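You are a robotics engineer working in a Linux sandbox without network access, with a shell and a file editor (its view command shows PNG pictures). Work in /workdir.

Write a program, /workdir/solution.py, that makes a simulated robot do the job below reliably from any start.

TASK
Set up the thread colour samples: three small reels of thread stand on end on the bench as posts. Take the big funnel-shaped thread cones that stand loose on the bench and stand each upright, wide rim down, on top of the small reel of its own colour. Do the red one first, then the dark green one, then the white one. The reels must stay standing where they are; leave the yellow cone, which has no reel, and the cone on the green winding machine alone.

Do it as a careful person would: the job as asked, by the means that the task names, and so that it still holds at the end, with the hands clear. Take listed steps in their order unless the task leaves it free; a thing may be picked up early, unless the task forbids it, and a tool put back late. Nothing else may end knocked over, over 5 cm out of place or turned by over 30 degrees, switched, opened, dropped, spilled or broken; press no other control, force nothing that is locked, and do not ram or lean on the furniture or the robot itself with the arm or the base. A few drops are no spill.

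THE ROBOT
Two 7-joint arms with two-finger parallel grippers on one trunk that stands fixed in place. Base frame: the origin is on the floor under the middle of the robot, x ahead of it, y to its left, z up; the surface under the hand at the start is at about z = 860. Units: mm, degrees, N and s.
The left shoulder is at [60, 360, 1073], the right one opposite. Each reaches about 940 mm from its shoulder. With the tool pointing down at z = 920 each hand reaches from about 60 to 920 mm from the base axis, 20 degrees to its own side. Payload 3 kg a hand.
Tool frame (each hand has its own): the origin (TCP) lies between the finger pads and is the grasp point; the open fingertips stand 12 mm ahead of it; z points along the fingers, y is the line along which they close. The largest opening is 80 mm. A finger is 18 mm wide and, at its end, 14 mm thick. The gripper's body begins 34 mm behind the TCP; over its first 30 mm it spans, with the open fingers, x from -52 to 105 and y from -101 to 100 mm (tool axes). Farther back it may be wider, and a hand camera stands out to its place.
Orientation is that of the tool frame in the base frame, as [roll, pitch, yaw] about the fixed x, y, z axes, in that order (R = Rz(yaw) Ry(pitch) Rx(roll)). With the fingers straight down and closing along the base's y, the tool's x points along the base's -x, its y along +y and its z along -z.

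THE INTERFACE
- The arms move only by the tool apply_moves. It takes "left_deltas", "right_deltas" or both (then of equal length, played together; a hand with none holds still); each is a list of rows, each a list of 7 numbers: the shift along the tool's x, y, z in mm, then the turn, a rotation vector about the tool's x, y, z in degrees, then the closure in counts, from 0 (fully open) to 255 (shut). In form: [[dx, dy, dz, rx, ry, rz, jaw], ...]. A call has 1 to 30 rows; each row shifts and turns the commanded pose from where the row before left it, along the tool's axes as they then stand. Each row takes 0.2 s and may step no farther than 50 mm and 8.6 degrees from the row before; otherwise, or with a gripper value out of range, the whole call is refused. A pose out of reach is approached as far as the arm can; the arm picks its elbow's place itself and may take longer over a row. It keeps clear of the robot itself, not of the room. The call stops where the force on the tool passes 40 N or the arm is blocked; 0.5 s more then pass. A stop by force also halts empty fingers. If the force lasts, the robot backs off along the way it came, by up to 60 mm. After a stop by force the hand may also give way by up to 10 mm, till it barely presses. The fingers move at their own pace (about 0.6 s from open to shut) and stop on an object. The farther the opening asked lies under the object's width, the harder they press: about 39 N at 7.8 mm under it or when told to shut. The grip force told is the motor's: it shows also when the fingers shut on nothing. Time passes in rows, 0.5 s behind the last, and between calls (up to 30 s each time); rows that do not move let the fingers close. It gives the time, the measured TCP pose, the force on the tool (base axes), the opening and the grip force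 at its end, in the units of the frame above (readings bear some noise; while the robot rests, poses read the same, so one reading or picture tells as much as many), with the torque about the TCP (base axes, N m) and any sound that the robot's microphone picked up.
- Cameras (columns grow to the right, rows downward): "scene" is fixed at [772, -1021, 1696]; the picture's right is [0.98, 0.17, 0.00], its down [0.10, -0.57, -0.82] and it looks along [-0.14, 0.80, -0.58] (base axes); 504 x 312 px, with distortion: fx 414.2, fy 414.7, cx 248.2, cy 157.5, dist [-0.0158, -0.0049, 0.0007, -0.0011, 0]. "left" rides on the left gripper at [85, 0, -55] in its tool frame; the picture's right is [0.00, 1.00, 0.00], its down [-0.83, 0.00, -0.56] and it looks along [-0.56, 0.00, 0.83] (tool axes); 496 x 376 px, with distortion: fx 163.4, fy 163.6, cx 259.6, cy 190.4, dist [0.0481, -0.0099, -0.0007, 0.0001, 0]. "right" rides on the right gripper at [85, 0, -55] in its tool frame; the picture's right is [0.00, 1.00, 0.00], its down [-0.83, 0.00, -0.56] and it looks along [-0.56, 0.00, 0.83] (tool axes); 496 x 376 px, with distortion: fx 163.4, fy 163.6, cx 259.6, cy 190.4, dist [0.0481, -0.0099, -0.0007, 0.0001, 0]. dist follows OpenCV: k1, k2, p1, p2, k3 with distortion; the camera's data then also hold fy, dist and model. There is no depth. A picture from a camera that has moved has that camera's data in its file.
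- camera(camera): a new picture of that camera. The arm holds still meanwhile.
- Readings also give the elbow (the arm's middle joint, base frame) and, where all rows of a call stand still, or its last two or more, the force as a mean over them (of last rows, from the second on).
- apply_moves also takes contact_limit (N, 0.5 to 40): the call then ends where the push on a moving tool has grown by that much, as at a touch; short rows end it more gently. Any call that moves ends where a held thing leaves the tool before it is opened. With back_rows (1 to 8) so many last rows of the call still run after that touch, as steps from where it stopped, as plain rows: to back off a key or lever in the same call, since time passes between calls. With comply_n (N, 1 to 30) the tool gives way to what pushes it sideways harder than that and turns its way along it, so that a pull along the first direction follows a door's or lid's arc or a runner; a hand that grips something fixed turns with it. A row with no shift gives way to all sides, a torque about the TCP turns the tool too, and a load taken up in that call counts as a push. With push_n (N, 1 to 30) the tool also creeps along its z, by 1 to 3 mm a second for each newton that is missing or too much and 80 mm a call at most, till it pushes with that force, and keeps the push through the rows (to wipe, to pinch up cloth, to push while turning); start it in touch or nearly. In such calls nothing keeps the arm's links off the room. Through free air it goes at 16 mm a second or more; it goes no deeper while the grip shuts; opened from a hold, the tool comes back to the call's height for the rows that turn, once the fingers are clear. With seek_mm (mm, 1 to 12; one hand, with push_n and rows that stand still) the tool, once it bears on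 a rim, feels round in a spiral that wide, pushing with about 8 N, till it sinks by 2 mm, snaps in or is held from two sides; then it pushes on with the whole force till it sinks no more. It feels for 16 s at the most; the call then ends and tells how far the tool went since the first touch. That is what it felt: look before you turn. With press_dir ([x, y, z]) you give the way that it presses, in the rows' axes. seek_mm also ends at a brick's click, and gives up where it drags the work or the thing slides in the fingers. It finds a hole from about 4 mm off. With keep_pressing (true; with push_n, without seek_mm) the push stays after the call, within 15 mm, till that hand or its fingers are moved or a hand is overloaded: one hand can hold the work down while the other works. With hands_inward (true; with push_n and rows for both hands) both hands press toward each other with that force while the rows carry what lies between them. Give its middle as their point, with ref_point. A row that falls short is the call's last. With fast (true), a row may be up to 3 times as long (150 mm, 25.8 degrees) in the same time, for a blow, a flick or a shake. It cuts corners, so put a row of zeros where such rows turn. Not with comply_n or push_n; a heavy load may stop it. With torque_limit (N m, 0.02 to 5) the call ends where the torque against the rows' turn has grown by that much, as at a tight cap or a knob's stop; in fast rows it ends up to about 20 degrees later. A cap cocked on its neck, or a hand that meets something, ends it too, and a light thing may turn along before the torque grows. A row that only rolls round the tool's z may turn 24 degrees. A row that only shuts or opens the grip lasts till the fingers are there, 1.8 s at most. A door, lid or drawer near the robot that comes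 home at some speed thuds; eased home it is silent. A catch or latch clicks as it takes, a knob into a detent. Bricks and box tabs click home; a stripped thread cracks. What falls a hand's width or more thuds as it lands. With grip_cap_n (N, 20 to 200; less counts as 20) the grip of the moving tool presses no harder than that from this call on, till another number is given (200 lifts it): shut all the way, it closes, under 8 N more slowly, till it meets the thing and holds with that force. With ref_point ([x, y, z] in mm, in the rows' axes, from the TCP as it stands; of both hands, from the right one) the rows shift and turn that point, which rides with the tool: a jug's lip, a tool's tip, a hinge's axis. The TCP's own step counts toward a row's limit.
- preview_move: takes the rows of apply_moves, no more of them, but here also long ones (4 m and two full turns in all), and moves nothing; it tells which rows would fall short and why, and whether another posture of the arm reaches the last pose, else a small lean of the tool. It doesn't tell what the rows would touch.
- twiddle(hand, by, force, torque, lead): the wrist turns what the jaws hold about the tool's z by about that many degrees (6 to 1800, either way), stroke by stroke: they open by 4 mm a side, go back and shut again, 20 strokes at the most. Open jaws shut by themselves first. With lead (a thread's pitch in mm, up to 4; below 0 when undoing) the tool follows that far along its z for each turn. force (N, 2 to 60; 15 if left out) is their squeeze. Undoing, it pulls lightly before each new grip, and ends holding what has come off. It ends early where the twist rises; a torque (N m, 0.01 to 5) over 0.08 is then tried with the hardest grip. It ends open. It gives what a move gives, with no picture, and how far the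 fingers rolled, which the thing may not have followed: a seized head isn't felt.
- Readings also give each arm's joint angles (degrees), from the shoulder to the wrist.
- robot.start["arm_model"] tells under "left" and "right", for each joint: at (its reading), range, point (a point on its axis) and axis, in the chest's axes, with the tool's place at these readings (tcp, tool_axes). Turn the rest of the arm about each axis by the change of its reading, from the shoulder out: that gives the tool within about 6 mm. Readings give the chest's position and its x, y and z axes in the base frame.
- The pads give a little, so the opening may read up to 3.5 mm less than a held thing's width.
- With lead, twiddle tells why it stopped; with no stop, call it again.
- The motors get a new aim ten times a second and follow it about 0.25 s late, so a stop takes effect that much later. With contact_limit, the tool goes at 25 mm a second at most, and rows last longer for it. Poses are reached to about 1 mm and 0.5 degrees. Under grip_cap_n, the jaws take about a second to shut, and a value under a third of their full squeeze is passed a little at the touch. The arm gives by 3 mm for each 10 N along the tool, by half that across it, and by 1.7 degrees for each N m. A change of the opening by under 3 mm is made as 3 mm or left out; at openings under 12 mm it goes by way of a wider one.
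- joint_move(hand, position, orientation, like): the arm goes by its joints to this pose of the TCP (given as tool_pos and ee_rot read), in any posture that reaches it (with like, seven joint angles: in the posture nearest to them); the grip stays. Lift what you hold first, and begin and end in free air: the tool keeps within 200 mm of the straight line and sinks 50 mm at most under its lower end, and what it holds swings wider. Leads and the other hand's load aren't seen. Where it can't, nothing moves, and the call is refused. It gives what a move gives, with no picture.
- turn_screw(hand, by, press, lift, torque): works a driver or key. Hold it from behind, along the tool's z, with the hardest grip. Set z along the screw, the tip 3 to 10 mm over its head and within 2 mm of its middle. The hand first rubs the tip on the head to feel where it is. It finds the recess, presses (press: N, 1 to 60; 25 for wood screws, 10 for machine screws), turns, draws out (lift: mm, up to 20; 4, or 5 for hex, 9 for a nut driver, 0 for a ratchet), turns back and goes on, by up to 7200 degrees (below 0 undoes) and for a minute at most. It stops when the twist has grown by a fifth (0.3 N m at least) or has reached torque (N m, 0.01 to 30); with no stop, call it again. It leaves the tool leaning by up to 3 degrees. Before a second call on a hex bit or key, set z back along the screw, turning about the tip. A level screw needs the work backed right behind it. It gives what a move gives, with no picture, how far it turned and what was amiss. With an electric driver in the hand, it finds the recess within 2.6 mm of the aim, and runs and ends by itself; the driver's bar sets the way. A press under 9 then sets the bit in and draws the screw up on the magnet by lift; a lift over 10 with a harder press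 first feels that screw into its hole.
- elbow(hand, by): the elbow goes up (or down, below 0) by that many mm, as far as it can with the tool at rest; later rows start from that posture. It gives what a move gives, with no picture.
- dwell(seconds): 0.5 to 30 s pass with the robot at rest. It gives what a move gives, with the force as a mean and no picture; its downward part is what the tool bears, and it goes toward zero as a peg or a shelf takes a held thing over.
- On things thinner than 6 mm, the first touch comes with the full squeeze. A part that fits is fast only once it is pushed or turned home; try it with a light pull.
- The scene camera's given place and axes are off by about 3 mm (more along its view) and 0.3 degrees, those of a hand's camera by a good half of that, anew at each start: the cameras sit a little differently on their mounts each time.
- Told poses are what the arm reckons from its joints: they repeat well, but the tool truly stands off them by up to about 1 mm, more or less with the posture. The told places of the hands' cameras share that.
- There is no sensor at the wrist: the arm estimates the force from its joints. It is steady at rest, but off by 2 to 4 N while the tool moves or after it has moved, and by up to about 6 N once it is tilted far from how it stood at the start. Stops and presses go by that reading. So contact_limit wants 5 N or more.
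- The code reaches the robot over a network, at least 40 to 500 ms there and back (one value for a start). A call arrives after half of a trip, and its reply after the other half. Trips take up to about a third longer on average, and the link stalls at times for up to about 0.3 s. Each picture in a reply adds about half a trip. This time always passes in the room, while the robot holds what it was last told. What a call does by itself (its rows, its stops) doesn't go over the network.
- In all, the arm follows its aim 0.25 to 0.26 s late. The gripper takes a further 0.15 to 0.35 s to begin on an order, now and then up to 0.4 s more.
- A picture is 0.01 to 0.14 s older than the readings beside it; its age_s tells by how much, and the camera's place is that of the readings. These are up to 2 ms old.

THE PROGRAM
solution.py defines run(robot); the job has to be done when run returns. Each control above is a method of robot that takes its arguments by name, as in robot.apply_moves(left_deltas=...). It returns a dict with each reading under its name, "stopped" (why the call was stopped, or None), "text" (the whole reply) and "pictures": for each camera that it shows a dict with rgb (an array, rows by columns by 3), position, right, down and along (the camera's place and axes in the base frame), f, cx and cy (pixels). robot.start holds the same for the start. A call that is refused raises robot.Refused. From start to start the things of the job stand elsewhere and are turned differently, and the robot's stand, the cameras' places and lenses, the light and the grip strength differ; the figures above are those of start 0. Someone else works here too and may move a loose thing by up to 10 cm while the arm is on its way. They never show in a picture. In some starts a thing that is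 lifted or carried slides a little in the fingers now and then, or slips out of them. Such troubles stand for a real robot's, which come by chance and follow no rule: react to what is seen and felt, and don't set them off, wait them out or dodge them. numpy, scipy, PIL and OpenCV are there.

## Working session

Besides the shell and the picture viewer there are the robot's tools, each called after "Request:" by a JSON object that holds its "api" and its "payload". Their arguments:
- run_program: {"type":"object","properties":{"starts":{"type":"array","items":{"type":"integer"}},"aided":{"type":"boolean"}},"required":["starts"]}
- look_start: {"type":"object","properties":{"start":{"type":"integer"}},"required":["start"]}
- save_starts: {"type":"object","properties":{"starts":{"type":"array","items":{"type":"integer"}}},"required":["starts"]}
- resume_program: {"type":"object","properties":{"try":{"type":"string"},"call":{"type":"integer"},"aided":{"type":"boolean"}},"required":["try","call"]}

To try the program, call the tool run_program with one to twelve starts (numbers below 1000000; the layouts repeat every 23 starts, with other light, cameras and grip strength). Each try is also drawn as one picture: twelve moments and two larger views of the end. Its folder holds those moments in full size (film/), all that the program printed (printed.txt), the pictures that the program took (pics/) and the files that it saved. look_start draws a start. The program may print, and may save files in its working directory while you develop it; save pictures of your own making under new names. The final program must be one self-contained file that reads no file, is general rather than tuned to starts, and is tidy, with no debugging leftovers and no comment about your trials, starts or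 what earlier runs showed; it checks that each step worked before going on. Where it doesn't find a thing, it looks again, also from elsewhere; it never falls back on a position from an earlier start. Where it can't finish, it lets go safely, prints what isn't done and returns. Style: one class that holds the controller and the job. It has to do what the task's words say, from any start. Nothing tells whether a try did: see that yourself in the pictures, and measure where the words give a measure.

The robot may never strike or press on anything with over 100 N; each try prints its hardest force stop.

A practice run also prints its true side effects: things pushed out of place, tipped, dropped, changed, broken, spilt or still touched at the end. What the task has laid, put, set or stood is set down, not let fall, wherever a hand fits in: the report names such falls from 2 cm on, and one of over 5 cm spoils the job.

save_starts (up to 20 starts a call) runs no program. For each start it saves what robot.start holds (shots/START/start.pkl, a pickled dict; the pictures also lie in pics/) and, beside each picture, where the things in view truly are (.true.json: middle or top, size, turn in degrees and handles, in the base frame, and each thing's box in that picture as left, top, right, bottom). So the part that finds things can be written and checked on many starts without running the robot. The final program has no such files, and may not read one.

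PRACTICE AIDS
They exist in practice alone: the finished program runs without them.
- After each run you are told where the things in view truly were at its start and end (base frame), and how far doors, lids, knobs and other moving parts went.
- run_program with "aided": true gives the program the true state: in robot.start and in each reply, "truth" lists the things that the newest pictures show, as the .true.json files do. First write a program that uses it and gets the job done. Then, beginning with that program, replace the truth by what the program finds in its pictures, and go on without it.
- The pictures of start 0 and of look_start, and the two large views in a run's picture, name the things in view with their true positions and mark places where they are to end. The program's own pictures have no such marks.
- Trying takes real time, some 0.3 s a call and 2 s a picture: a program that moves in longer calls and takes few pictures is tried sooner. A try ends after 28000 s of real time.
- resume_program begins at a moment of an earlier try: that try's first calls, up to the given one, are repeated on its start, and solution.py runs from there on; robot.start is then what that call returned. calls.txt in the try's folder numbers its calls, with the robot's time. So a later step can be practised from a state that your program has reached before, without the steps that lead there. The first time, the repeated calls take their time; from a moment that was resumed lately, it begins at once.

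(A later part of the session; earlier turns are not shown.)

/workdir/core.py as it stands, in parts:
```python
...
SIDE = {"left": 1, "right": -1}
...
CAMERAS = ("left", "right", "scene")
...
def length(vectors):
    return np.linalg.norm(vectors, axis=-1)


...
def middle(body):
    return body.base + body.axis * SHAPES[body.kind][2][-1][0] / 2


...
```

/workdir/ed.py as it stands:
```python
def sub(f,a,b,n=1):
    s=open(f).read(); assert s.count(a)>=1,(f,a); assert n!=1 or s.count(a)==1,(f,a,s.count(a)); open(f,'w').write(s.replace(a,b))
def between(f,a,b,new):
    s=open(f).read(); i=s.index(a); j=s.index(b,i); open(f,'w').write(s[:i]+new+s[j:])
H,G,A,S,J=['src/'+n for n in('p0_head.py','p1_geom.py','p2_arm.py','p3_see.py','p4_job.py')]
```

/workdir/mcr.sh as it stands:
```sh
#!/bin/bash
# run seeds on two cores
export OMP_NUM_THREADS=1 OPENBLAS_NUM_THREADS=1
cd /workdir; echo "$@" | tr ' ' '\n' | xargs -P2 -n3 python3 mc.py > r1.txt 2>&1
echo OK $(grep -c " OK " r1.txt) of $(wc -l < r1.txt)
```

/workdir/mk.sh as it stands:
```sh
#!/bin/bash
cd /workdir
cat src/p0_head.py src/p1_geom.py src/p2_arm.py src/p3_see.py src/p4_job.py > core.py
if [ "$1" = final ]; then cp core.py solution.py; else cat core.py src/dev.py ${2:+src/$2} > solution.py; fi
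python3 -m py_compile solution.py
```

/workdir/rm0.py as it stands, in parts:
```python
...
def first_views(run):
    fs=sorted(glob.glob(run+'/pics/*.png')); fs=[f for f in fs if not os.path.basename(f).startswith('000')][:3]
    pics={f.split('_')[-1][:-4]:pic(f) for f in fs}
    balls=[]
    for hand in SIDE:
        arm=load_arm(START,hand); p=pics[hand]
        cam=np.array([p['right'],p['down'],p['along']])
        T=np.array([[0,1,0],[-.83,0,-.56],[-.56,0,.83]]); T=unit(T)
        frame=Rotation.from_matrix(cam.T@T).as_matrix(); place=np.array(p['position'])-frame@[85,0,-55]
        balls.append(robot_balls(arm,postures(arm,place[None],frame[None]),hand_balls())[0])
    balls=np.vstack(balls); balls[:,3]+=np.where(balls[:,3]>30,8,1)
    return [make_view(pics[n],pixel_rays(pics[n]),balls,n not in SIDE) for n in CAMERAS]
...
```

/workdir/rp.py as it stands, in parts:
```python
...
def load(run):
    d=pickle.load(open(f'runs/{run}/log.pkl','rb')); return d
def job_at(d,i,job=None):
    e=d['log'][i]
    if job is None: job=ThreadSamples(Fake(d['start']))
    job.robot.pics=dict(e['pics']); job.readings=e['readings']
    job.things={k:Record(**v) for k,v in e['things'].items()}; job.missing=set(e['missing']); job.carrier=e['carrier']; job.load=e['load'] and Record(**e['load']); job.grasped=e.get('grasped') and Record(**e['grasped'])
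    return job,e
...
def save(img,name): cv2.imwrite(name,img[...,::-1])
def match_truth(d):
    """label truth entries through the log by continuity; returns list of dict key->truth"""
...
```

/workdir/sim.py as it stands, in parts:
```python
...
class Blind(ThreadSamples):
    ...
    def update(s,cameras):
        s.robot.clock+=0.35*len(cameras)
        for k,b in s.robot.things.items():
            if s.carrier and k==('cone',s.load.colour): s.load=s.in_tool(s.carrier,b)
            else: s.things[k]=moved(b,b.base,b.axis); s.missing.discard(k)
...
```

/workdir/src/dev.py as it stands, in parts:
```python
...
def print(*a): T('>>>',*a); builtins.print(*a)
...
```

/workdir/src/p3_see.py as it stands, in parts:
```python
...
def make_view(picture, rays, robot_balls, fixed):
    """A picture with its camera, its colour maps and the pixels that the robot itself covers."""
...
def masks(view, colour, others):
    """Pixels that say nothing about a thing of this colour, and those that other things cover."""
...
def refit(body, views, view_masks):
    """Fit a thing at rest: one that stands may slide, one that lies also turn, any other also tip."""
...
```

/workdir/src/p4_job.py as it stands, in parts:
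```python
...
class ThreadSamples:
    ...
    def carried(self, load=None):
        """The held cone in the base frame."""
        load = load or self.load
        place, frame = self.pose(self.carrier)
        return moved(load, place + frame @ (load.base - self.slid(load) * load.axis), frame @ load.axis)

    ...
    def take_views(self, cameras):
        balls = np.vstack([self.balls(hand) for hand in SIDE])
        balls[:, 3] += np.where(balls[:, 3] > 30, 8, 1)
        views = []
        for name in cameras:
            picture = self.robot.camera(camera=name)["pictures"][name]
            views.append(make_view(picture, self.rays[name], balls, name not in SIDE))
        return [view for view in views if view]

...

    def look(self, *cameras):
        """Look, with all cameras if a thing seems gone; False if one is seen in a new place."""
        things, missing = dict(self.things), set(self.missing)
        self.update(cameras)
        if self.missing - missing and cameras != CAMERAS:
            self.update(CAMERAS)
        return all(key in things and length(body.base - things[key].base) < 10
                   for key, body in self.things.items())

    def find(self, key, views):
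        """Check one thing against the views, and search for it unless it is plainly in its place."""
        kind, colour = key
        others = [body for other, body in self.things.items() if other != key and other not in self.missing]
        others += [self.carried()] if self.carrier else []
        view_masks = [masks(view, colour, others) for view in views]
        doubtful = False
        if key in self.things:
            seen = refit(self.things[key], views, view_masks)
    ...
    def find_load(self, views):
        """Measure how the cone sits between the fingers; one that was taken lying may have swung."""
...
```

```bash
cd /workdir; cat reg.py; cat rp.py | head -60; ls runs | tr '\n' ' '; ls runs/*/log.pkl | wc -l
```

```text
"""replay stored looks; report wrong or missing things, and the best false fits with the true thing blanked"""
from rp import *
import glob
np.set_printoptions(precision=1,suppress=True)
def fix(job):
    for b in job.things.values():
        if b.spread.shape==(2,2): s=np.zeros((3,3)); s[:2,:2]=b.spread; b.spread=s
for run in sys.argv[1:]:
    d=load(run); tr=match_truth(d) if d['log'][0]['truth'] else [{}]*len(d['log']); job=None; bad=[]; fp={}
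    for i,e in enumerate(d['log'][:26]):
        job,e=job_at(d,i,job); fix(job); job.room+=1; before=set(job.missing)
        cams=[c for c,_ in e['pics']]; job.update(cams)
        if job.missing-before or (i==0 and job.missing): bad.append((i,'missing',job.missing))
        for k,b in job.things.items():
            if k in tr[i] and k not in job.missing and length(middle(b)-tr[i][k]['centre'])>7: bad.append((i,k,middle(b)-tr[i][k]['centre']))
        if i%6==0 and not job.carrier and len(cams)==3 or i in(1,6):
            for k in job.KEYS:
                if k not in job.things or job.carrier: continue
                views=job.take_views(cams)
                vm=[masks(v,k[1],list(job.things.values())) for v in views]
                for rest in (STANDING,LYING,*(PROPPED if len(cams)>1 else ())) if k[0]=='cone' else (STANDING,):
                    b=search(*k,views,vm,rest,4 if rest in PROPPED else 10)
                    if b and b.support>0.9 and b.rating>0.6: bad.append((i,'FP',k,rest,round(b.rating,2),round(b.support,1),middle(b)))
    print(run,len(d['log']),*bad,sep='\n   ' if bad else ' ',flush=True)
import pickle, sys, importlib, numpy as np, cv2
from core import *
import core
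class Fake:
    class Refused(Exception): pass
    def __init__(s,start): s.start=start; s.pics={}
    def camera(s,camera): return {'pictures':{camera:s.pics[camera]}}
def load(run):
    d=pickle.load(open(f'runs/{run}/log.pkl','rb')); return d
def job_at(d,i,job=None):
    e=d['log'][i]
    if job is None: job=ThreadSamples(Fake(d['start']))
    job.robot.pics=dict(e['pics']); job.readings=e['readings']
    job.things={k:Record(**v) for k,v in e['things'].items()}; job.missing=set(e['missing']); job.carrier=e['carrier']; job.load=e['load'] and Record(**e['load']); job.grasped=e.get('grasped') and Record(**e['grasped'])
    return job,e
def true_things(e):
    out={}
    for i,c in enumerate(ORDER):
        for j,k in enumerate(('cone','reel')):
            t=e['truth'][2*i+j]
            out[k,c]=t
    return out
def draw(view,bodies,scale=3,cols=None):
    img=cv2.resize(view.rgb.astype(np.uint8),None,fx=scale,fy=scale,interpolation=cv2.INTER_CUBIC)
    for n,b in enumerate(bodies):
        for p in outlines(view,b):
            cv2.polylines(img,[np.round(((p.pixels+0.5)*scale-0.5)*16).astype(np.int32)],True,(cols[n] if cols else (0,255,255)),1,cv2.LINE_AA,4)
    return img
def save(img,name): cv2.imwrite(name,img[...,::-1])
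def match_truth(d):
    """label truth entries through the log by continuity; returns list of dict key->truth"""
    out=[]; last=None
    for e in d['log']:
        tr=[t for t in e['truth'] if t['name'] in('thread cone','reel of thread')]
        cur={}
        names=[t['name'][0] for t in tr]
        if names[:6]==['t','r']*3:
            for i,c in enumerate(ORDER): cur['cone',c]=tr[2*i]; cur['reel',c]=tr[2*i+1]
            if len(tr)>6: cur['cone','yellow']=tr[6]
        elif last:
            from itertools import combinations
            keys=[(k,c) for c in ORDER for k in('cone','reel')]+[('cone','yellow')]
            best=None
            for sub in combinations(keys,len(tr)):
                if all(k[0][0]==('c' if n=='t' else 'r') for k,n in zip(sub,names)):
                    cost=sum(min(300,np.linalg.norm(np.subtract(t['centre'],last[k]['centre']))) if k in last else 150 for k,t in zip(sub,tr))
                    if best is None or cost<best[0]: best=cost,sub
            cur=dict(zip(best[1],tr))
        last={**(last or {}),**cur}; out.append(cur)
    return out
003_start1 004_start0 005_start0 005_start1 005_start2 005_start3 005_start4 005_start5 006_start0 006_start2 006_start4 006_start5 007_start10 007_start11 007_start12 007_start13 007_start14 007_start15 007_start16 007_start17 007_start6 007_start7 007_start8 007_start9 008_start12 008_start15 008_start5 009_start12 009_start13 009_start15 009_start18 009_start19 009_start2 009_start20 009_start21 009_start22 009_start23 009_start5 009_start7 010_start46 010_start47 010_start48 010_start49 010_start50 010_start51 010_start52 010_start53 010_start54 010_start55 010_start56 010_start57 011_start2 011_start23 011_start51 012_start1000 012_start1001 012_start1002 012_start1003 012_start1004 012_start1005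 012_start1006 012_start1007 012_start1008 012_start1009 012_start1010 012_start1011 013_start1006 014_start1003 014_start1005 014_start1008 014_start2 015_start1006 016_start1006 017_start1012 017_start1013 017_start1014 017_start1015 017_start1016 017_start1017 017_start1018 017_start1019 017_start1020 017_start1021 017_start1022 017_start1023 018_start1024 018_start1025 018_start1026 018_start1027 018_start1028 018_start1029 018_start1030 018_start1031 018_start1032 018_start1033 018_start1034 018_start1035 019_start1025 019_start1031 87
```

```bash
cd /workdir; export OMP_NUM_THREADS=1 OPENBLAS_NUM_THREADS=1; cat > t7.py <<'E'
from rp import *
import glob,os
MARG=(1,2.5,4)
stats={m:[] for m in MARG}; held={m:[] for m in MARG}
runs=[os.path.basename(r) for pat in sys.argv[2:] for r in sorted(glob.glob('runs/'+pat))]
for run in runs:
    d=load(run); job=None; L=d['log']; tr=match_truth(d) if L[0]['truth'] else None
    final={k:Record(**v) for k,v in L[-1]['things'].items()}
    for i,e in enumerate(L[:-1]):
        job,e=job_at(d,i,job); cams=[c for c,_ in e['pics']]
        if not job.things: continue
        nxt=L[i+1]
        for m in MARG:
            balls=np.vstack([job.balls(h) for h in SIDE]); balls[:,3]+=np.where(balls[:,3]>30,8,m)
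            views=[v for v in (make_view(p,job.rays[c],balls,c not in SIDE) for c,p in e['pics']) if v]
            if not views: continue
            if job.carrier and tr and ('cone',job.load.colour) in tr[i] and job.grasped.play<0.1:
                job.load=Record(**e['load']); job.find_load(views); held[m].append((middle(job.carried())-tr[i]['cone',job.load.colour]['centre']))
            for k,b in job.things.items():
                if k in job.missing or k not in nxt['things'] or k in nxt['missing'] or length(nxt['things'][k]['base']-b.base)>5: continue
                others=[o for kk,o in job.things.items() if kk!=k and kk not in job.missing]+([job.carried()] if job.carrier else [])
                s=refit(b,views,[masks(v,k[1],others) for v in views]); stats[m].append((s.rating,s.support,run,i,k))
pickle.dump((stats,held),open(sys.argv[1],'wb'))
E
python3 t7.py s1.pkl '010*' '019*' > r1.txt 2>&1 & python3 t7.py s2.pkl '017*' > r2.txt 2>&1; wait; cat r1.txt r2.txt; python3 - <<'E'
import pickle,numpy as np
np.set_printoptions(precision=2,suppress=True)
A=[pickle.load(open(f,'rb')) for f in('s1.pkl','s2.pkl')]
for m in A[0][0]:
    s=sum((a[0][m] for a in A),[]); r=np.array([x[:2] for x in s]); ok=r[:,1]>=.5
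    h=np.array(sum((a[1][m] for a in A),[]))
    print(m,len(s),'seen',ok.sum(),'doubt',(ok&(r[:,0]<=.75)).sum(),'missing',(ok&(r[:,0]<.42)).sum(),'<.82',(ok&(r[:,0]<=.82)).sum(),'held',len(h),'rms',np.sqrt((h**2).mean(0)),'max',np.abs(h).max(0))
    print('   ',[(x[2][4:],x[3],x[4][0][0]+x[4][1][0],round(float(x[0]),2),round(float(x[1]),1)) for x in s if x[1]>=.5 and x[0]<=.7][:14])
E
```

```text
1 3044 seen 1845 doubt 52 missing 2 <.82 116 held 82 rms [1.97 1.36 1.41] max [6.09 3.76 3.95]
    [('start46', 6, 'rw', 0.47, 1.0), ('start49', 6, 'rw', 0.63, 0.6), ('start50', 16, 'rg', 0.68, 1.0), ('start52', 13, 'rr', 0.65, 1.0), ('start53', 7, 'cy', 0.63, 1.0), ('start55', 12, 'cy', 0.5, 0.6), ('start56', 2, 'rr', 0.63, 1.0), ('start56', 6, 'rw', 0.64, 1.0), ('start56', 7, 'cr', 0.51, 0.9), ('start57', 3, 'rr', 0.62, 1.5), ('start1025', 2, 'cw', 0.61, 2.0), ('start1031', 1, 'rr', -0.07, 1.0), ('start1012', 11, 'rg', 0.64, 0.7), ('start1013', 7, 'rr', 0.68, 1.0)]
2.5 3044 seen 1833 doubt 39 missing 2 <.82 92 held 82 rms [1.96 1.36 1.43] max [5.97 3.77 3.82]
    [('start46', 6, 'rw', 0.54, 1.0), ('start49', 6, 'rw', 0.63, 0.6), ('start50', 16, 'rg', 0.7, 1.0), ('start52', 13, 'rr', 0.65, 1.0), ('start53', 7, 'cy', 0.64, 1.0), ('start55', 12, 'cy', 0.5, 0.6), ('start56', 2, 'rr', 0.67, 1.0), ('start56', 6, 'rw', 0.68, 1.0), ('start56', 7, 'cr', 0.58, 0.8), ('start57', 3, 'rr', 0.62, 1.5), ('start1025', 2, 'cw', 0.61, 2.0), ('start1031', 1, 'rr', -0.07, 1.0), ('start1012', 11, 'rg', 0.64, 0.7), ('start1013', 11, 'rr', 0.68, 0.5)]
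4 3044 seen 1811 doubt 37 missing 2 <.82 86 held 82 rms [1.96 1.37 1.43] max [5.97 3.77 3.87]
    [('start49', 6, 'rw', 0.63, 0.6), ('start52', 13, 'rr', 0.65, 1.0), ('start53', 7, 'cy', 0.68, 1.0), ('start55', 12, 'cy', 0.49, 0.6), ('start56', 2, 'rr', 0.57, 1.0), ('start56', 7, 'cr', 0.69, 0.7), ('start57', 3, 'rr', 0.62, 1.5), ('start1025', 2, 'cw', 0.61, 2.0), ('start1031', 1, 'rr', -0.07, 1.0), ('start1012', 11, 'rg', 0.64, 0.7), ('start1013', 11, 'rr', 0.68, 0.5), ('start1014', 7, 'rw', 0.61, 1.0), ('start1014', 15, 'cy', 0.65, 0.8), ('start1016', 1, 'rg', 0.0, 1.0)]
```

```bash
cd /workdir; export OMP_NUM_THREADS=1 OPENBLAS_NUM_THREADS=1; python3 - <<'E'
from ed import *
sub(J,"balls[:, 3] += np.where(balls[:, 3] > 30, 8, 1)","balls[:, 3] += np.where(balls[:, 3] > 30, 8, 4)")
between(J,"    def look(self, *cameras):","    def find(self, key, views):",'''    def look(self, *cameras):
        """Look; False if a thing is seen in a new place. Only all cameras together may tell of a change."""
        things, missing = dict(self.things), set(self.missing)
        self.update(cameras)
        in_place = all(key in things and length(body.base - things[key].base) < 10
                       for key, body in self.things.items())
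        if cameras == CAMERAS or (in_place and self.missing <= missing):
            return in_place
        self.things, self.missing = things, missing
        return self.look(*CAMERAS)

''')
sub('rm0.py',">30,8,1)",">30,8,4)")
E
./mk.sh; (python3 sim.py 0 1 2 3 4 5 6 7 8 9 10 11 > r1.txt & python3 sim.py 12 13 14 15 16 17 18 19 20 21 22 > r2.txt; wait); cat r1.txt r2.txt | cut -c1-200
```

```text
0 OK clock 90 cpu 8 jm0 high 3.2 scr 33[ 774. -259.  875.] free 31('arm', ('cone', 'white'), 13, 19) r:r33 g:r20 w:r20 [] []
1 OK clock 94 cpu 8 jm0 high 3.6 scr 50[ 727. -242.  875.] free 30('arm', ('cone', 'green'), 61, 0) r:l20 g:r20 w:r20 [] []
2 OK clock 120 cpu 12 jm0 high 6.6 scr 40[801. 172. 875.] free 17('arm', ('cone', 'white'), 72, 22) r:r45>v r:l27 g:l27 w:r27 [] []
3 OK clock 90 cpu 8 jm0 high 3.6 scr 60[ 608. -182.  875.] free 16('load', ('cone', 'red'), 56) r:l20 g:r20 w:r20 [] []
4 OK clock 92 cpu 7 jm0 high 3.4 scr 73[560.  93. 860.] free 26('arm', ('cone', 'green'), 61, 0) r:l20 g:r33 w:r20 [] []
5 OK clock 97 cpu 7 jm0 high 6.8 scr 40[779. 172. 875.] free 17('arm', ('cone', 'white'), 19, 14) r:l20 g:r20 w:r27 [] []
6 OK clock 94 cpu 7 jm0 high 5.8 scr 22[781. 190. 875.] free 9('load', ('cone', 'green'), 76) r:l20 g:r20 w:r39 [] []
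7 OK clock 93 cpu 7 jm0 high 3.4 scr 28[ 750. -164.  875.] free 13('load', ('cone', 'red'), 43) r:r20 g:r39 w:r20 [] []
8 OK clock 91 cpu 7 jm0 high 3.6 scr 34[ 786. -158.  875.] free 30('arm', ('cone', 'green'), 61, 3) r:l27 g:r27 w:r27 [] []
9 OK clock 118 cpu 10 jm0 high 5.2 scr 85[ 847. -157.  875.] free 11('arm', ('cone', 'green'), 108, 18) r:r20>v r:l50 g:r20 w:r39 [] []
10 OK clock 87 cpu 7 jm0 high 3.4 scr 74[677.  88. 875.] free 12('arm', ('cone', 'green'), 69, 22) r:r33 g:r20 w:r20 [] []
11 OK clock 88 cpu 7 jm0 high 6.4 scr 54[723. 158. 875.] free 12('load', ('cone', 'red'), 68) r:l20 g:r20 w:r27 [] []
12 OK clock 98 cpu 8 jm1 high 3.4 scr 62[ 790. -180.  875.] free 14('load', ('cone', 'green'), 85) r:l20 g:l20 w:r20 [] []
13 OK clock 95 cpu 8 jm0 high 3.6 scr 28[ 841. -214.  875.] free 26('arm', ('cone', 'white'), 19, 22) r:l20 g:l20 w:r12 [] []
14 OK clock 95 cpu 8 jm0 high 6.0 scr 66[ 696. -176.  867.] free 13('arm', ('cone', 'green'), 70, 15) r:l20 g:r20 w:l39 [] []
15 OK clock 101 cpu 9 jm1 high 3.0 scr 54[658. 108. 860.] free 24('load', ('cone', 'green'), 75) r:r20 g:l20 w:r27 [] []
16 OK clock 98 cpu 8 jm2 high 3.6 scr 51[ 606. -148.  875.] free 22('arm', ('cone', 'green'), 71, 22) r:l39 g:r20 w:r20 [] []
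17 OK clock 96 cpu 8 jm1 high 3.4 scr 52[ 804. -241.  892.] free 21('arm', ('cone', 'green'), 84, 3) r:l33 g:r20 w:r39 [] []
18 OK clock 100 cpu 8 jm1 high 3.4 scr 37[ 822. -205.  875.] free 13('arm', ('cone', 'white'), 21, 22) r:l45 g:r39 w:l33 [] []
19 OK clock 89 cpu 8 jm0 high 3.8 scr 70[ 664. -172.  860.] free 32('arm', ('cone', 'green'), 59, 0) r:l20 g:r27 w:r20 [] []
20 OK clock 97 cpu 7 jm1 high 3.6 scr 44[589. 168. 875.] free 27('arm', ('cone', 'green'), 86, 3) r:l20 g:r27 w:r45 [] []
21 OK clock 90 cpu 7 jm0 high 4.8 scr 43[618. 120. 891.] free 7('arm', ('cone', 'white'), 19, 22) r:r20 g:r20 w:r12 [] []
22 OK clock 90 cpu 8 jm0 high 3.6 scr 60[ 553. -140.  875.] free 31('arm', ('cone', 'white'), 18, 6) r:l27 g:r33 w:r20 [] []
```

```bash
cd /workdir; export OMP_NUM_THREADS=1 OPENBLAS_NUM_THREADS=1; timeout 570 ./mcr.sh $(seq 0 47); grep -v " OK " r1.txt | cut -c1-300
```

```text
OK 43 of 48
s13 [ 976. -206.] h 46 sw 25 gap 99 13 FAIL clock 104 cpu 10 jm0 high 2.8 scr 28[ 841. -214.  875.] free 82('arm', ('cone', 'green'), 81, 14) r:l20 g:l20 w:r12 ['Not done: the white.', 'white: no clear grasp takes the white where it belongs.', 'white: slip'] []
s25 [898. -68.] h 9 sw 0 gap 1 2 FAIL clock 99 cpu 10 jm0 high 4.6 scr 40[801. 172. 875.] free 49('arm', ('cone', 'white'), 76, 22) r:r45>v r:l27 g:l27 ['Not done: the green, the white.', 'green: no clear grasp takes the green where it belongs.', 'green: slip'] []
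s33 [ 883. -150.] h -37 sw 8 gap 0 10 FAIL clock 175 cpu 14 jm1 high 7.2 scr 72[820.  90. 870.] free 8('load', ('cone', 'white'), 135) r:r33 g:r20 w:r20 r:r33>v r:r33 g:l20 ['Not done: the white.', 'white: no clear grasp takes the white where it belongs.', 'white: slip'] []
s32 [1065.  -66.] h -40 sw 0 gap 0 9 FAIL clock 237 cpu 22 jm0 high 12.4 scr 42[900. 170. 868.] free 15('arm', ('cone', 'green'), 117, 15) r:r20>v r:l50 g:r20 w:r39 r:l45>v g:r20>v r:l50 g:r20 ['Not done: the white.', 'white: no clear grasp takes the white where it belongs.', 'white: slip'] []
s35 [893.  16.] h -6 sw 8 gap 1 12 FAIL clock 48 cpu 5 jm1 high 0.2 scr 96[802. 116. 875.] free 84('arm', ('cone', 'red'), 22, 0) r:l20 ['Not done: the red, the green, the white.', 'red: no clear grasp takes the red where it belongs.', 'red: slip'] []
```

```bash
cd /workdir; ./mk.sh final; awk 'length>120{print FNR": "length}' solution.py; grep -n -i -E "open\(|pickle|trace|debug|truth|TODO" solution.py; cp solution.py v/final_v6.py; wc -l solution.py
```

```text
1326 solution.py
```

Request:
{"api": "run_program", "payload": {"starts": [1036,1037,1038,1039,1040,1041,1042,1043,1044,1045,1046,1047]}}

```text
start 1036: the program ran to its end; ended at 118 s after 86 calls; force stops 0; side effects: none; picture: runs/020_start1036/film.png
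truly, at the start (base frame, mm): thread cone middle [733.0, -40.0, 917.0], turned 21.0 degrees; reel of thread middle [833.0, 71.0, 890.0], turned 36.0 degrees; thread cone middle [649.0, -211.0, 917.0], turned -173.0 degrees; reel of thread middle [851.0, -82.0, 890.0], turned -90.0 degrees; thread cone middle [549.0, 40.0, 917.0], turned -69.0 degrees; reel of thread middle [839.0, -248.0, 890.0], turned 102.0 degrees; coated screen middle [750.0, 320.0, 871.0], turned -90.0 degrees
truly, at the end (base frame, mm): thread cone middle [834.0, 70.0, 977.0], turned 12.0 degrees; reel of thread middle [833.0, 71.0, 890.0], turned 36.0 degrees; thread cone middle [852.0, -85.0, 977.0], turned -173.0 degrees; reel of thread middle [851.0, -82.0, 890.0], turned -90.0 degrees; thread cone middle [841.0, -248.0, 977.0], turned -70.0 degrees; reel of thread middle [839.0, -248.0, 890.0], turned 102.0 degrees; coated screen middle [750.0, 320.0, 871.0], turned -90.0 degrees; bare screen middle [750.0, -450.0, 871.0], turned -90.0 degrees
truly, parts that move: exposure unit power switch slides from 0 (shut) to 16 (open) mm: -0 at the start, -0 to -0 on the way, -0 at the end
The red cone: the cone slid too far in the fingers.
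All three cones stand on their reels.

start 1037: the program ran to its end; ended at 147 s after 89 calls; force stops 0; side effects: none; picture: runs/020_start1037/film.png
truly, at the start (base frame, mm): thread cone middle [918.0, -27.0, 917.0], turned -168.0 degrees; reel of thread middle [896.0, 148.0, 890.0], turned -52.0 degrees; thread cone middle [687.0, -182.0, 917.0], turned -79.0 degrees; reel of thread middle [834.0, 23.0, 890.0], turned 70.0 degrees; thread cone middle [652.0, -34.0, 917.0], turned 110.0 degrees; reel of thread middle [877.0, -121.0, 890.0], turned 95.0 degrees; bare screen middle [800.0, -400.0, 871.0], turned -90.0 degrees; coated screen middle [800.0, 370.0, 871.0], turned -90.0 degrees
truly, at the end (base frame, mm): thread cone middle [897.0, 146.0, 977.0], turned -164.0 degrees; reel of thread middle [896.0, 148.0, 890.0], turned -52.0 degrees; thread cone middle [834.0, 22.0, 977.0], turned -55.0 degrees; reel of thread middle [834.0, 23.0, 890.0], turned 70.0 degrees; thread cone middle [879.0, -120.0, 977.0], turned 109.0 degrees; reel of thread middle [877.0, -121.0, 890.0], turned 95.0 degrees; coated screen middle [800.0, 370.0, 871.0], turned -90.0 degrees; bare screen middle [800.0, -400.0, 871.0], turned -90.0 degrees
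All three cones stand on their reels.

start 1038: the program ran to its end; ended at 96 s after 76 calls; force stops 0; side effects: none; picture: runs/020_start1038/film.png
truly, at the start (base frame, mm): thread cone middle [631.0, -43.0, 917.0], turned 175.0 degrees; reel of thread middle [800.0, 158.0, 890.0], turned 66.0 degrees; thread cone middle [618.0, -182.0, 917.0], turned 11.0 degrees; reel of thread middle [727.0, 133.0, 890.0], turned 126.0 degrees; thread cone middle [539.0, 73.0, 917.0], turned -74.0 degrees; reel of thread middle [714.0, -125.0, 890.0], turned 168.0 degrees; coated screen middle [750.0, 370.0, 871.0], turned -90.0 degrees; bare screen middle [750.0, -400.0, 871.0], turned -90.0 degrees; thread cone middle [855.0, 50.0, 917.0], turned 180.0 degrees
truly, at the end (base frame, mm): thread cone middle [803.0, 158.0, 977.0], turned 177.0 degrees; reel of thread middle [800.0, 158.0, 890.0], turned 66.0 degrees; thread cone middle [729.0, 133.0, 977.0], turned 43.0 degrees; reel of thread middle [727.0, 133.0, 890.0], turned 126.0 degrees; thread cone middle [717.0, -123.0, 977.0], turned -76.0 degrees; reel of thread middle [714.0, -125.0, 890.0], turned 168.0 degrees; thread cone middle [855.0, 50.0, 917.0], turned 180.0 degrees; coated screen middle [750.0, 370.0, 871.0], turned -90.0 degrees; bare screen middle [750.0, -400.0, 871.0], turned -90.0 degrees
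truly, parts that move: exposure unit power switch slides from 0 (shut) to 16 (open) mm: -0 at the start, -0 to -0 on the way, -0 at the end
All three cones stand on their reels.

start 1039: the program ran to its end; ended at 99 s after 73 calls; force stops 0; side effects: none; picture: runs/020_start1039/film.png
truly, at the start (base frame, mm): thread cone middle [649.0, -62.0, 917.0], turned -20.0 degrees; reel of thread middle [715.0, 88.0, 890.0], turned 100.0 degrees; thread cone middle [540.0, -187.0, 917.0], turned 83.0 degrees; reel of thread middle [881.0, -60.0, 890.0], turned 147.0 degrees; thread cone middle [560.0, 93.0, 917.0], turned -117.0 degrees; reel of thread middle [774.0, -172.0, 890.0], turned 52.0 degrees; bare screen middle [750.0, -450.0, 871.0], turned -90.0 degrees; coated screen middle [750.0, 320.0, 871.0], turned -90.0 degrees
truly, at the end (base frame, mm): thread cone middle [717.0, 89.0, 977.0], turned -24.0 degrees; reel of thread middle [715.0, 88.0, 890.0], turned 100.0 degrees; thread cone middle [881.0, -61.0, 977.0], turned 83.0 degrees; reel of thread middle [881.0, -60.0, 890.0], turned 147.0 degrees; thread cone middle [775.0, -170.0, 977.0], turned -115.0 degrees; reel of thread middle [774.0, -172.0, 890.0], turned 52.0 degrees; coated screen middle [750.0, 320.0, 871.0], turned -90.0 degrees; bare screen middle [750.0, -450.0, 871.0], turned -90.0 degrees
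truly, parts that move: exposure unit power switch slides from 0 (shut) to 16 (open) mm: -0 at the start, -0 to -0 on the way, -0 at the end
All three cones stand on their reels.

start 1040: the program ran to its end; ended at 107 s after 68 calls; force stops 0; side effects: none; picture: runs/020_start1040/film.png
truly, at the start (base frame, mm): thread cone middle [620.0, -53.0, 917.0], turned 19.0 degrees; reel of thread middle [850.0, 144.0, 890.0], turned 34.0 degrees; thread cone middle [675.0, -177.0, 917.0], turned -129.0 degrees; reel of thread middle [729.0, 2.0, 890.0], turned -91.0 degrees; thread cone middle [625.0, 71.0, 917.0], turned 10.0 degrees; reel of thread middle [864.0, -44.0, 890.0], turned -15.0 degrees; coated screen middle [750.0, 370.0, 871.0], turned -90.0 degrees; bare screen middle [750.0, -400.0, 871.0], turned -90.0 degrees
truly, at the end (base frame, mm): thread cone middle [852.0, 143.0, 977.0], turned 20.0 degrees; reel of thread middle [850.0, 144.0, 890.0], turned 34.0 degrees; thread cone middle [729.0, 2.0, 977.0], turned -127.0 degrees; reel of thread middle [729.0, 2.0, 890.0], turned -91.0 degrees; thread cone middle [863.0, -44.0, 977.0], turned 6.0 degrees; reel of thread middle [864.0, -44.0, 890.0], turned -15.0 degrees; coated screen middle [750.0, 370.0, 871.0], turned -90.0 degrees; bare screen middle [750.0, -400.0, 871.0], turned -90.0 degrees; thread cone middle [926.0, 50.0, 917.0], turned 180.0 degrees
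truly, parts that move: exposure unit power switch slides from 0 (shut) to 16 (open) mm: -0 at the start, -0 to -0 on the way, -0 at the end
All three cones stand on their reels.

start 1041: the program ran to its end; ended at 121 s after 89 calls; force stops 0; side effects: none; picture: runs/020_start1041/film.png
truly, at the start (base frame, mm): thread cone middle [594.0, -52.0, 917.0], turned -17.0 degrees; reel of thread middle [835.0, 59.0, 890.0], turned -153.0 degrees; thread cone middle [772.0, -190.0, 917.0], turned 37.0 degrees; reel of thread middle [719.0, -16.0, 890.0], turned -7.0 degrees; thread cone middle [781.0, 158.0, 917.0], turned 164.0 degrees; reel of thread middle [842.0, -83.0, 890.0], turned 41.0 degrees; coated screen middle [750.0, 370.0, 871.0], turned -90.0 degrees; bare screen middle [750.0, -400.0, 871.0], turned -90.0 degrees
truly, at the end (base frame, mm): thread cone middle [838.0, 59.0, 977.0], turned -13.0 degrees; reel of thread middle [835.0, 59.0, 890.0], turned -153.0 degrees; thread cone middle [719.0, -15.0, 977.0], turned 43.0 degrees; reel of thread middle [719.0, -16.0, 890.0], turned -7.0 degrees; thread cone middle [844.0, -82.0, 977.0], turned 165.0 degrees; reel of thread middle [842.0, -83.0, 890.0], turned 41.0 degrees; coated screen middle [750.0, 370.0, 871.0], turned -90.0 degrees; bare screen middle [750.0, -400.0, 871.0], turned -90.0 degrees
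The green cone: the cone slid too far in the fingers.
All three cones stand on their reels.

start 1042: the program ran to its end; ended at 124 s after 92 calls; force stops 0; side effects: none; picture: runs/020_start1042/film.png
truly, at the start (base frame, mm): thread cone middle [630.0, -70.0, 917.0], turned 172.0 degrees; reel of thread middle [676.0, 104.0, 890.0], turned 2.0 degrees; thread cone middle [656.0, 29.0, 917.0], turned 175.0 degrees; reel of thread middle [912.0, -76.0, 890.0], turned -60.0 degrees; thread cone middle [576.0, 180.0, 917.0], turned 180.0 degrees; reel of thread middle [814.0, -115.0, 890.0], turned -108.0 degrees; bare screen middle [800.0, -350.0, 871.0], turned -90.0 degrees
truly, at the end (base frame, mm): thread cone middle [675.0, 103.0, 977.0], turned 169.0 degrees; reel of thread middle [676.0, 104.0, 890.0], turned 2.0 degrees; thread cone middle [914.0, -77.0, 977.0], turned 122.0 degrees; reel of thread middle [912.0, -76.0, 890.0], turned -60.0 degrees; thread cone middle [816.0, -115.0, 977.0], turned 177.0 degrees; reel of thread middle [814.0, -115.0, 890.0], turned -108.0 degrees; thread cone middle [886.0, 100.0, 917.0], turned 180.0 degrees; bare screen middle [800.0, -350.0, 871.0], turned -90.0 degrees; coated screen middle [800.0, 420.0, 871.0], turned -90.0 degrees
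The green cone: the cone slid too far in the fingers.
All three cones stand on their reels.

start 1043: the program ran to its end; ended at 97 s after 70 calls; force stops 0; side effects: none; picture: runs/020_start1043/film.png
truly, at the start (base frame, mm): thread cone middle [545.0, 81.0, 917.0], turned -11.0 degrees; reel of thread middle [894.0, 150.0, 890.0], turned -144.0 degrees; thread cone middle [863.0, -32.0, 917.0], turned -30.0 degrees; reel of thread middle [764.0, 13.0, 890.0], turned 145.0 degrees; thread cone middle [587.0, -19.0, 917.0], turned 2.0 degrees; reel of thread middle [877.0, -150.0, 890.0], turned 95.0 degrees; bare screen middle [750.0, -350.0, 871.0], turned -90.0 degrees; coated screen middle [750.0, 420.0, 871.0], turned -90.0 degrees
truly, at the end (base frame, mm): thread cone middle [898.0, 152.0, 977.0], turned -6.0 degrees; reel of thread middle [894.0, 150.0, 890.0], turned -144.0 degrees; thread cone middle [763.0, 14.0, 977.0], turned -30.0 degrees; reel of thread middle [764.0, 13.0, 890.0], turned 145.0 degrees; thread cone middle [877.0, -147.0, 977.0], turned 3.0 degrees; reel of thread middle [877.0, -150.0, 890.0], turned 95.0 degrees; bare screen middle [750.0, -350.0, 871.0], turned -90.0 degrees; coated screen middle [750.0, 420.0, 871.0], turned -90.0 degrees
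All three cones stand on their reels.

start 1044: the program ran to its end; ended at 198 s after 143 calls; force stops 0; side effects: none; picture: runs/020_start1044/film.png
truly, at the start (base frame, mm): thread cone middle [847.0, -157.0, 917.0], turned 138.0 degrees; reel of thread middle [922.0, 50.0, 890.0], turned 173.0 degrees; thread cone middle [600.0, -96.0, 917.0], turned -78.0 degrees; reel of thread middle [804.0, 6.0, 890.0], turned -20.0 degrees; thread cone middle [592.0, 130.0, 917.0], turned 22.0 degrees; reel of thread middle [896.0, -45.0, 890.0], turned -149.0 degrees; bare screen middle [800.0, -400.0, 871.0], turned -90.0 degrees
truly, at the end (base frame, mm): thread cone middle [923.0, 49.0, 977.0], turned 160.0 degrees; reel of thread middle [922.0, 50.0, 890.0], turned 173.0 degrees; thread cone middle [805.0, 4.0, 977.0], turned -93.0 degrees; reel of thread middle [804.0, 6.0, 890.0], turned -20.0 degrees; thread cone middle [895.0, -43.0, 977.0], turned 103.0 degrees; reel of thread middle [896.0, -45.0, 890.0], turned -149.0 degrees; coated screen middle [800.0, 370.0, 871.0], turned -90.0 degrees; bare screen middle [800.0, -400.0, 871.0], turned -90.0 degrees
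truly, parts that move: exposure unit power switch slides from 0 (shut) to 16 (open) mm: -0 at the start, -0 to -0 on the way, -0 at the end
The green cone: the cone slid too far in the fingers.
The white cone: the cone slipped out of the fingers.
The white cone: the cone slid too far in the fingers.
All three cones stand on their reels.

start 1045: the program ran to its end; ended at 87 s after 69 calls; force stops 0; side effects: none; picture: runs/020_start1045/film.png
truly, at the start (base frame, mm): thread cone middle [724.0, -105.0, 917.0], turned 30.0 degrees; reel of thread middle [889.0, -94.0, 890.0], turned 27.0 degrees; thread cone middle [560.0, -147.0, 917.0], turned 106.0 degrees; reel of thread middle [642.0, -111.0, 890.0], turned -4.0 degrees; thread cone middle [607.0, 64.0, 917.0], turned 126.0 degrees; reel of thread middle [816.0, -180.0, 890.0], turned 177.0 degrees; bare screen middle [750.0, -450.0, 871.0], turned -90.0 degrees; coated screen middle [750.0, 320.0, 871.0], turned -90.0 degrees; thread cone middle [868.0, 0.0, 917.0], turned 180.0 degrees
truly, at the end (base frame, mm): thread cone middle [888.0, -97.0, 977.0], turned 27.0 degrees; reel of thread middle [889.0, -94.0, 890.0], turned 27.0 degrees; thread cone middle [643.0, -112.0, 977.0], turned 106.0 degrees; reel of thread middle [642.0, -111.0, 890.0], turned -4.0 degrees; thread cone middle [817.0, -180.0, 977.0], turned 122.0 degrees; reel of thread middle [816.0, -180.0, 890.0], turned 177.0 degrees; coated screen middle [750.0, 320.0, 871.0], turned -90.0 degrees; thread cone middle [868.0, 0.0, 917.0], turned 180.0 degrees; bare screen middle [750.0, -450.0, 871.0], turned -90.0 degrees
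truly, parts that move: exposure unit power switch slides from 0 (shut) to 16 (open) mm: -0 at the start, -0 to -0 on the way, -0 at the end
All three cones stand on their reels.

start 1046: the program ran to its end; ended at 96 s after 70 calls; force stops 0; side effects: none; picture: runs/020_start1046/film.png
truly, at the start (base frame, mm): thread cone middle [723.0, 158.0, 917.0], turned 145.0 degrees; reel of thread middle [654.0, 71.0, 890.0], turned -135.0 degrees; thread cone middle [647.0, -164.0, 917.0], turned 54.0 degrees; reel of thread middle [648.0, -27.0, 890.0], turned -1.0 degrees; thread cone middle [567.0, 98.0, 917.0], turned -126.0 degrees; reel of thread middle [791.0, -146.0, 890.0], turned -152.0 degrees; bare screen middle [750.0, -400.0, 871.0], turned -90.0 degrees; coated screen middle [750.0, 370.0, 871.0], turned -90.0 degrees
truly, at the end (base frame, mm): thread cone middle [655.0, 67.0, 977.0], turned 141.0 degrees; reel of thread middle [654.0, 71.0, 890.0], turned -135.0 degrees; thread cone middle [650.0, -26.0, 977.0], turned 77.0 degrees; reel of thread middle [648.0, -27.0, 890.0], turned -1.0 degrees; thread cone middle [792.0, -144.0, 977.0], turned -133.0 degrees; reel of thread middle [791.0, -146.0, 890.0], turned -152.0 degrees; coated screen middle [750.0, 370.0, 871.0], turned -90.0 degrees; thread cone middle [883.0, 50.0, 917.0], turned 180.0 degrees; bare screen middle [750.0, -400.0, 871.0], turned -90.0 degrees
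truly, parts that move: exposure unit power switch slides from 0 (shut) to 16 (open) mm: -0 at the start, -0 to -0 on the way, -0 at the end
All three cones stand on their reels.

start 1047: the program ran to its end; ended at 109 s after 70 calls; force stops 0; side effects: none; picture: runs/020_start1047/film.png
truly, at the start (base frame, mm): thread cone middle [598.0, 42.0, 917.0], turned -53.0 degrees; reel of thread middle [878.0, 158.0, 890.0], turned 10.0 degrees; thread cone middle [557.0, -126.0, 917.0], turned 43.0 degrees; reel of thread middle [760.0, 1.0, 890.0], turned 36.0 degrees; thread cone middle [584.0, 141.0, 917.0], turned 166.0 degrees; reel of thread middle [827.0, -31.0, 890.0], turned -15.0 degrees; coated screen middle [750.0, 370.0, 871.0], turned -90.0 degrees; bare screen middle [750.0, -400.0, 871.0], turned -90.0 degrees
truly, at the end (base frame, mm): thread cone middle [881.0, 155.0, 977.0], turned -110.0 degrees; reel of thread middle [878.0, 158.0, 890.0], turned 10.0 degrees; thread cone middle [761.0, 0.0, 977.0], turned 45.0 degrees; reel of thread middle [760.0, 1.0, 890.0], turned 36.0 degrees; thread cone middle [832.0, -32.0, 977.0], turned 125.0 degrees; reel of thread middle [827.0, -31.0, 890.0], turned -15.0 degrees; coated screen middle [750.0, 370.0, 871.0], turned -90.0 degrees; bare screen middle [750.0, -400.0, 871.0], turned -90.0 degrees
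truly, parts that move: exposure unit power switch slides from 0 (shut) to 16 (open) mm: -0 at the start, -0 to -0 on the way, -0 at the end
All three cones stand on their reels.
```

```bash
cd /workdir; python3 - <<'E'
from PIL import Image, ImageDraw
import glob
out=Image.new('RGB',(480*4,300*3))
for i,r in enumerate(sorted(glob.glob('runs/020_start*'))):
    im=Image.open(sorted(glob.glob(r+'/film/*.png'))[-1]).convert('RGB').resize((480,300),Image.LANCZOS)
    ImageDraw.Draw(im).text((3,3),r[-4:],fill='cyan'); out.paste(im,(480*(i%4),300*(i//4)))
out.save('chk_ends.png')
E
cmp solution.py runs/020_start1044/solution.py && echo same
```

```text
same
```

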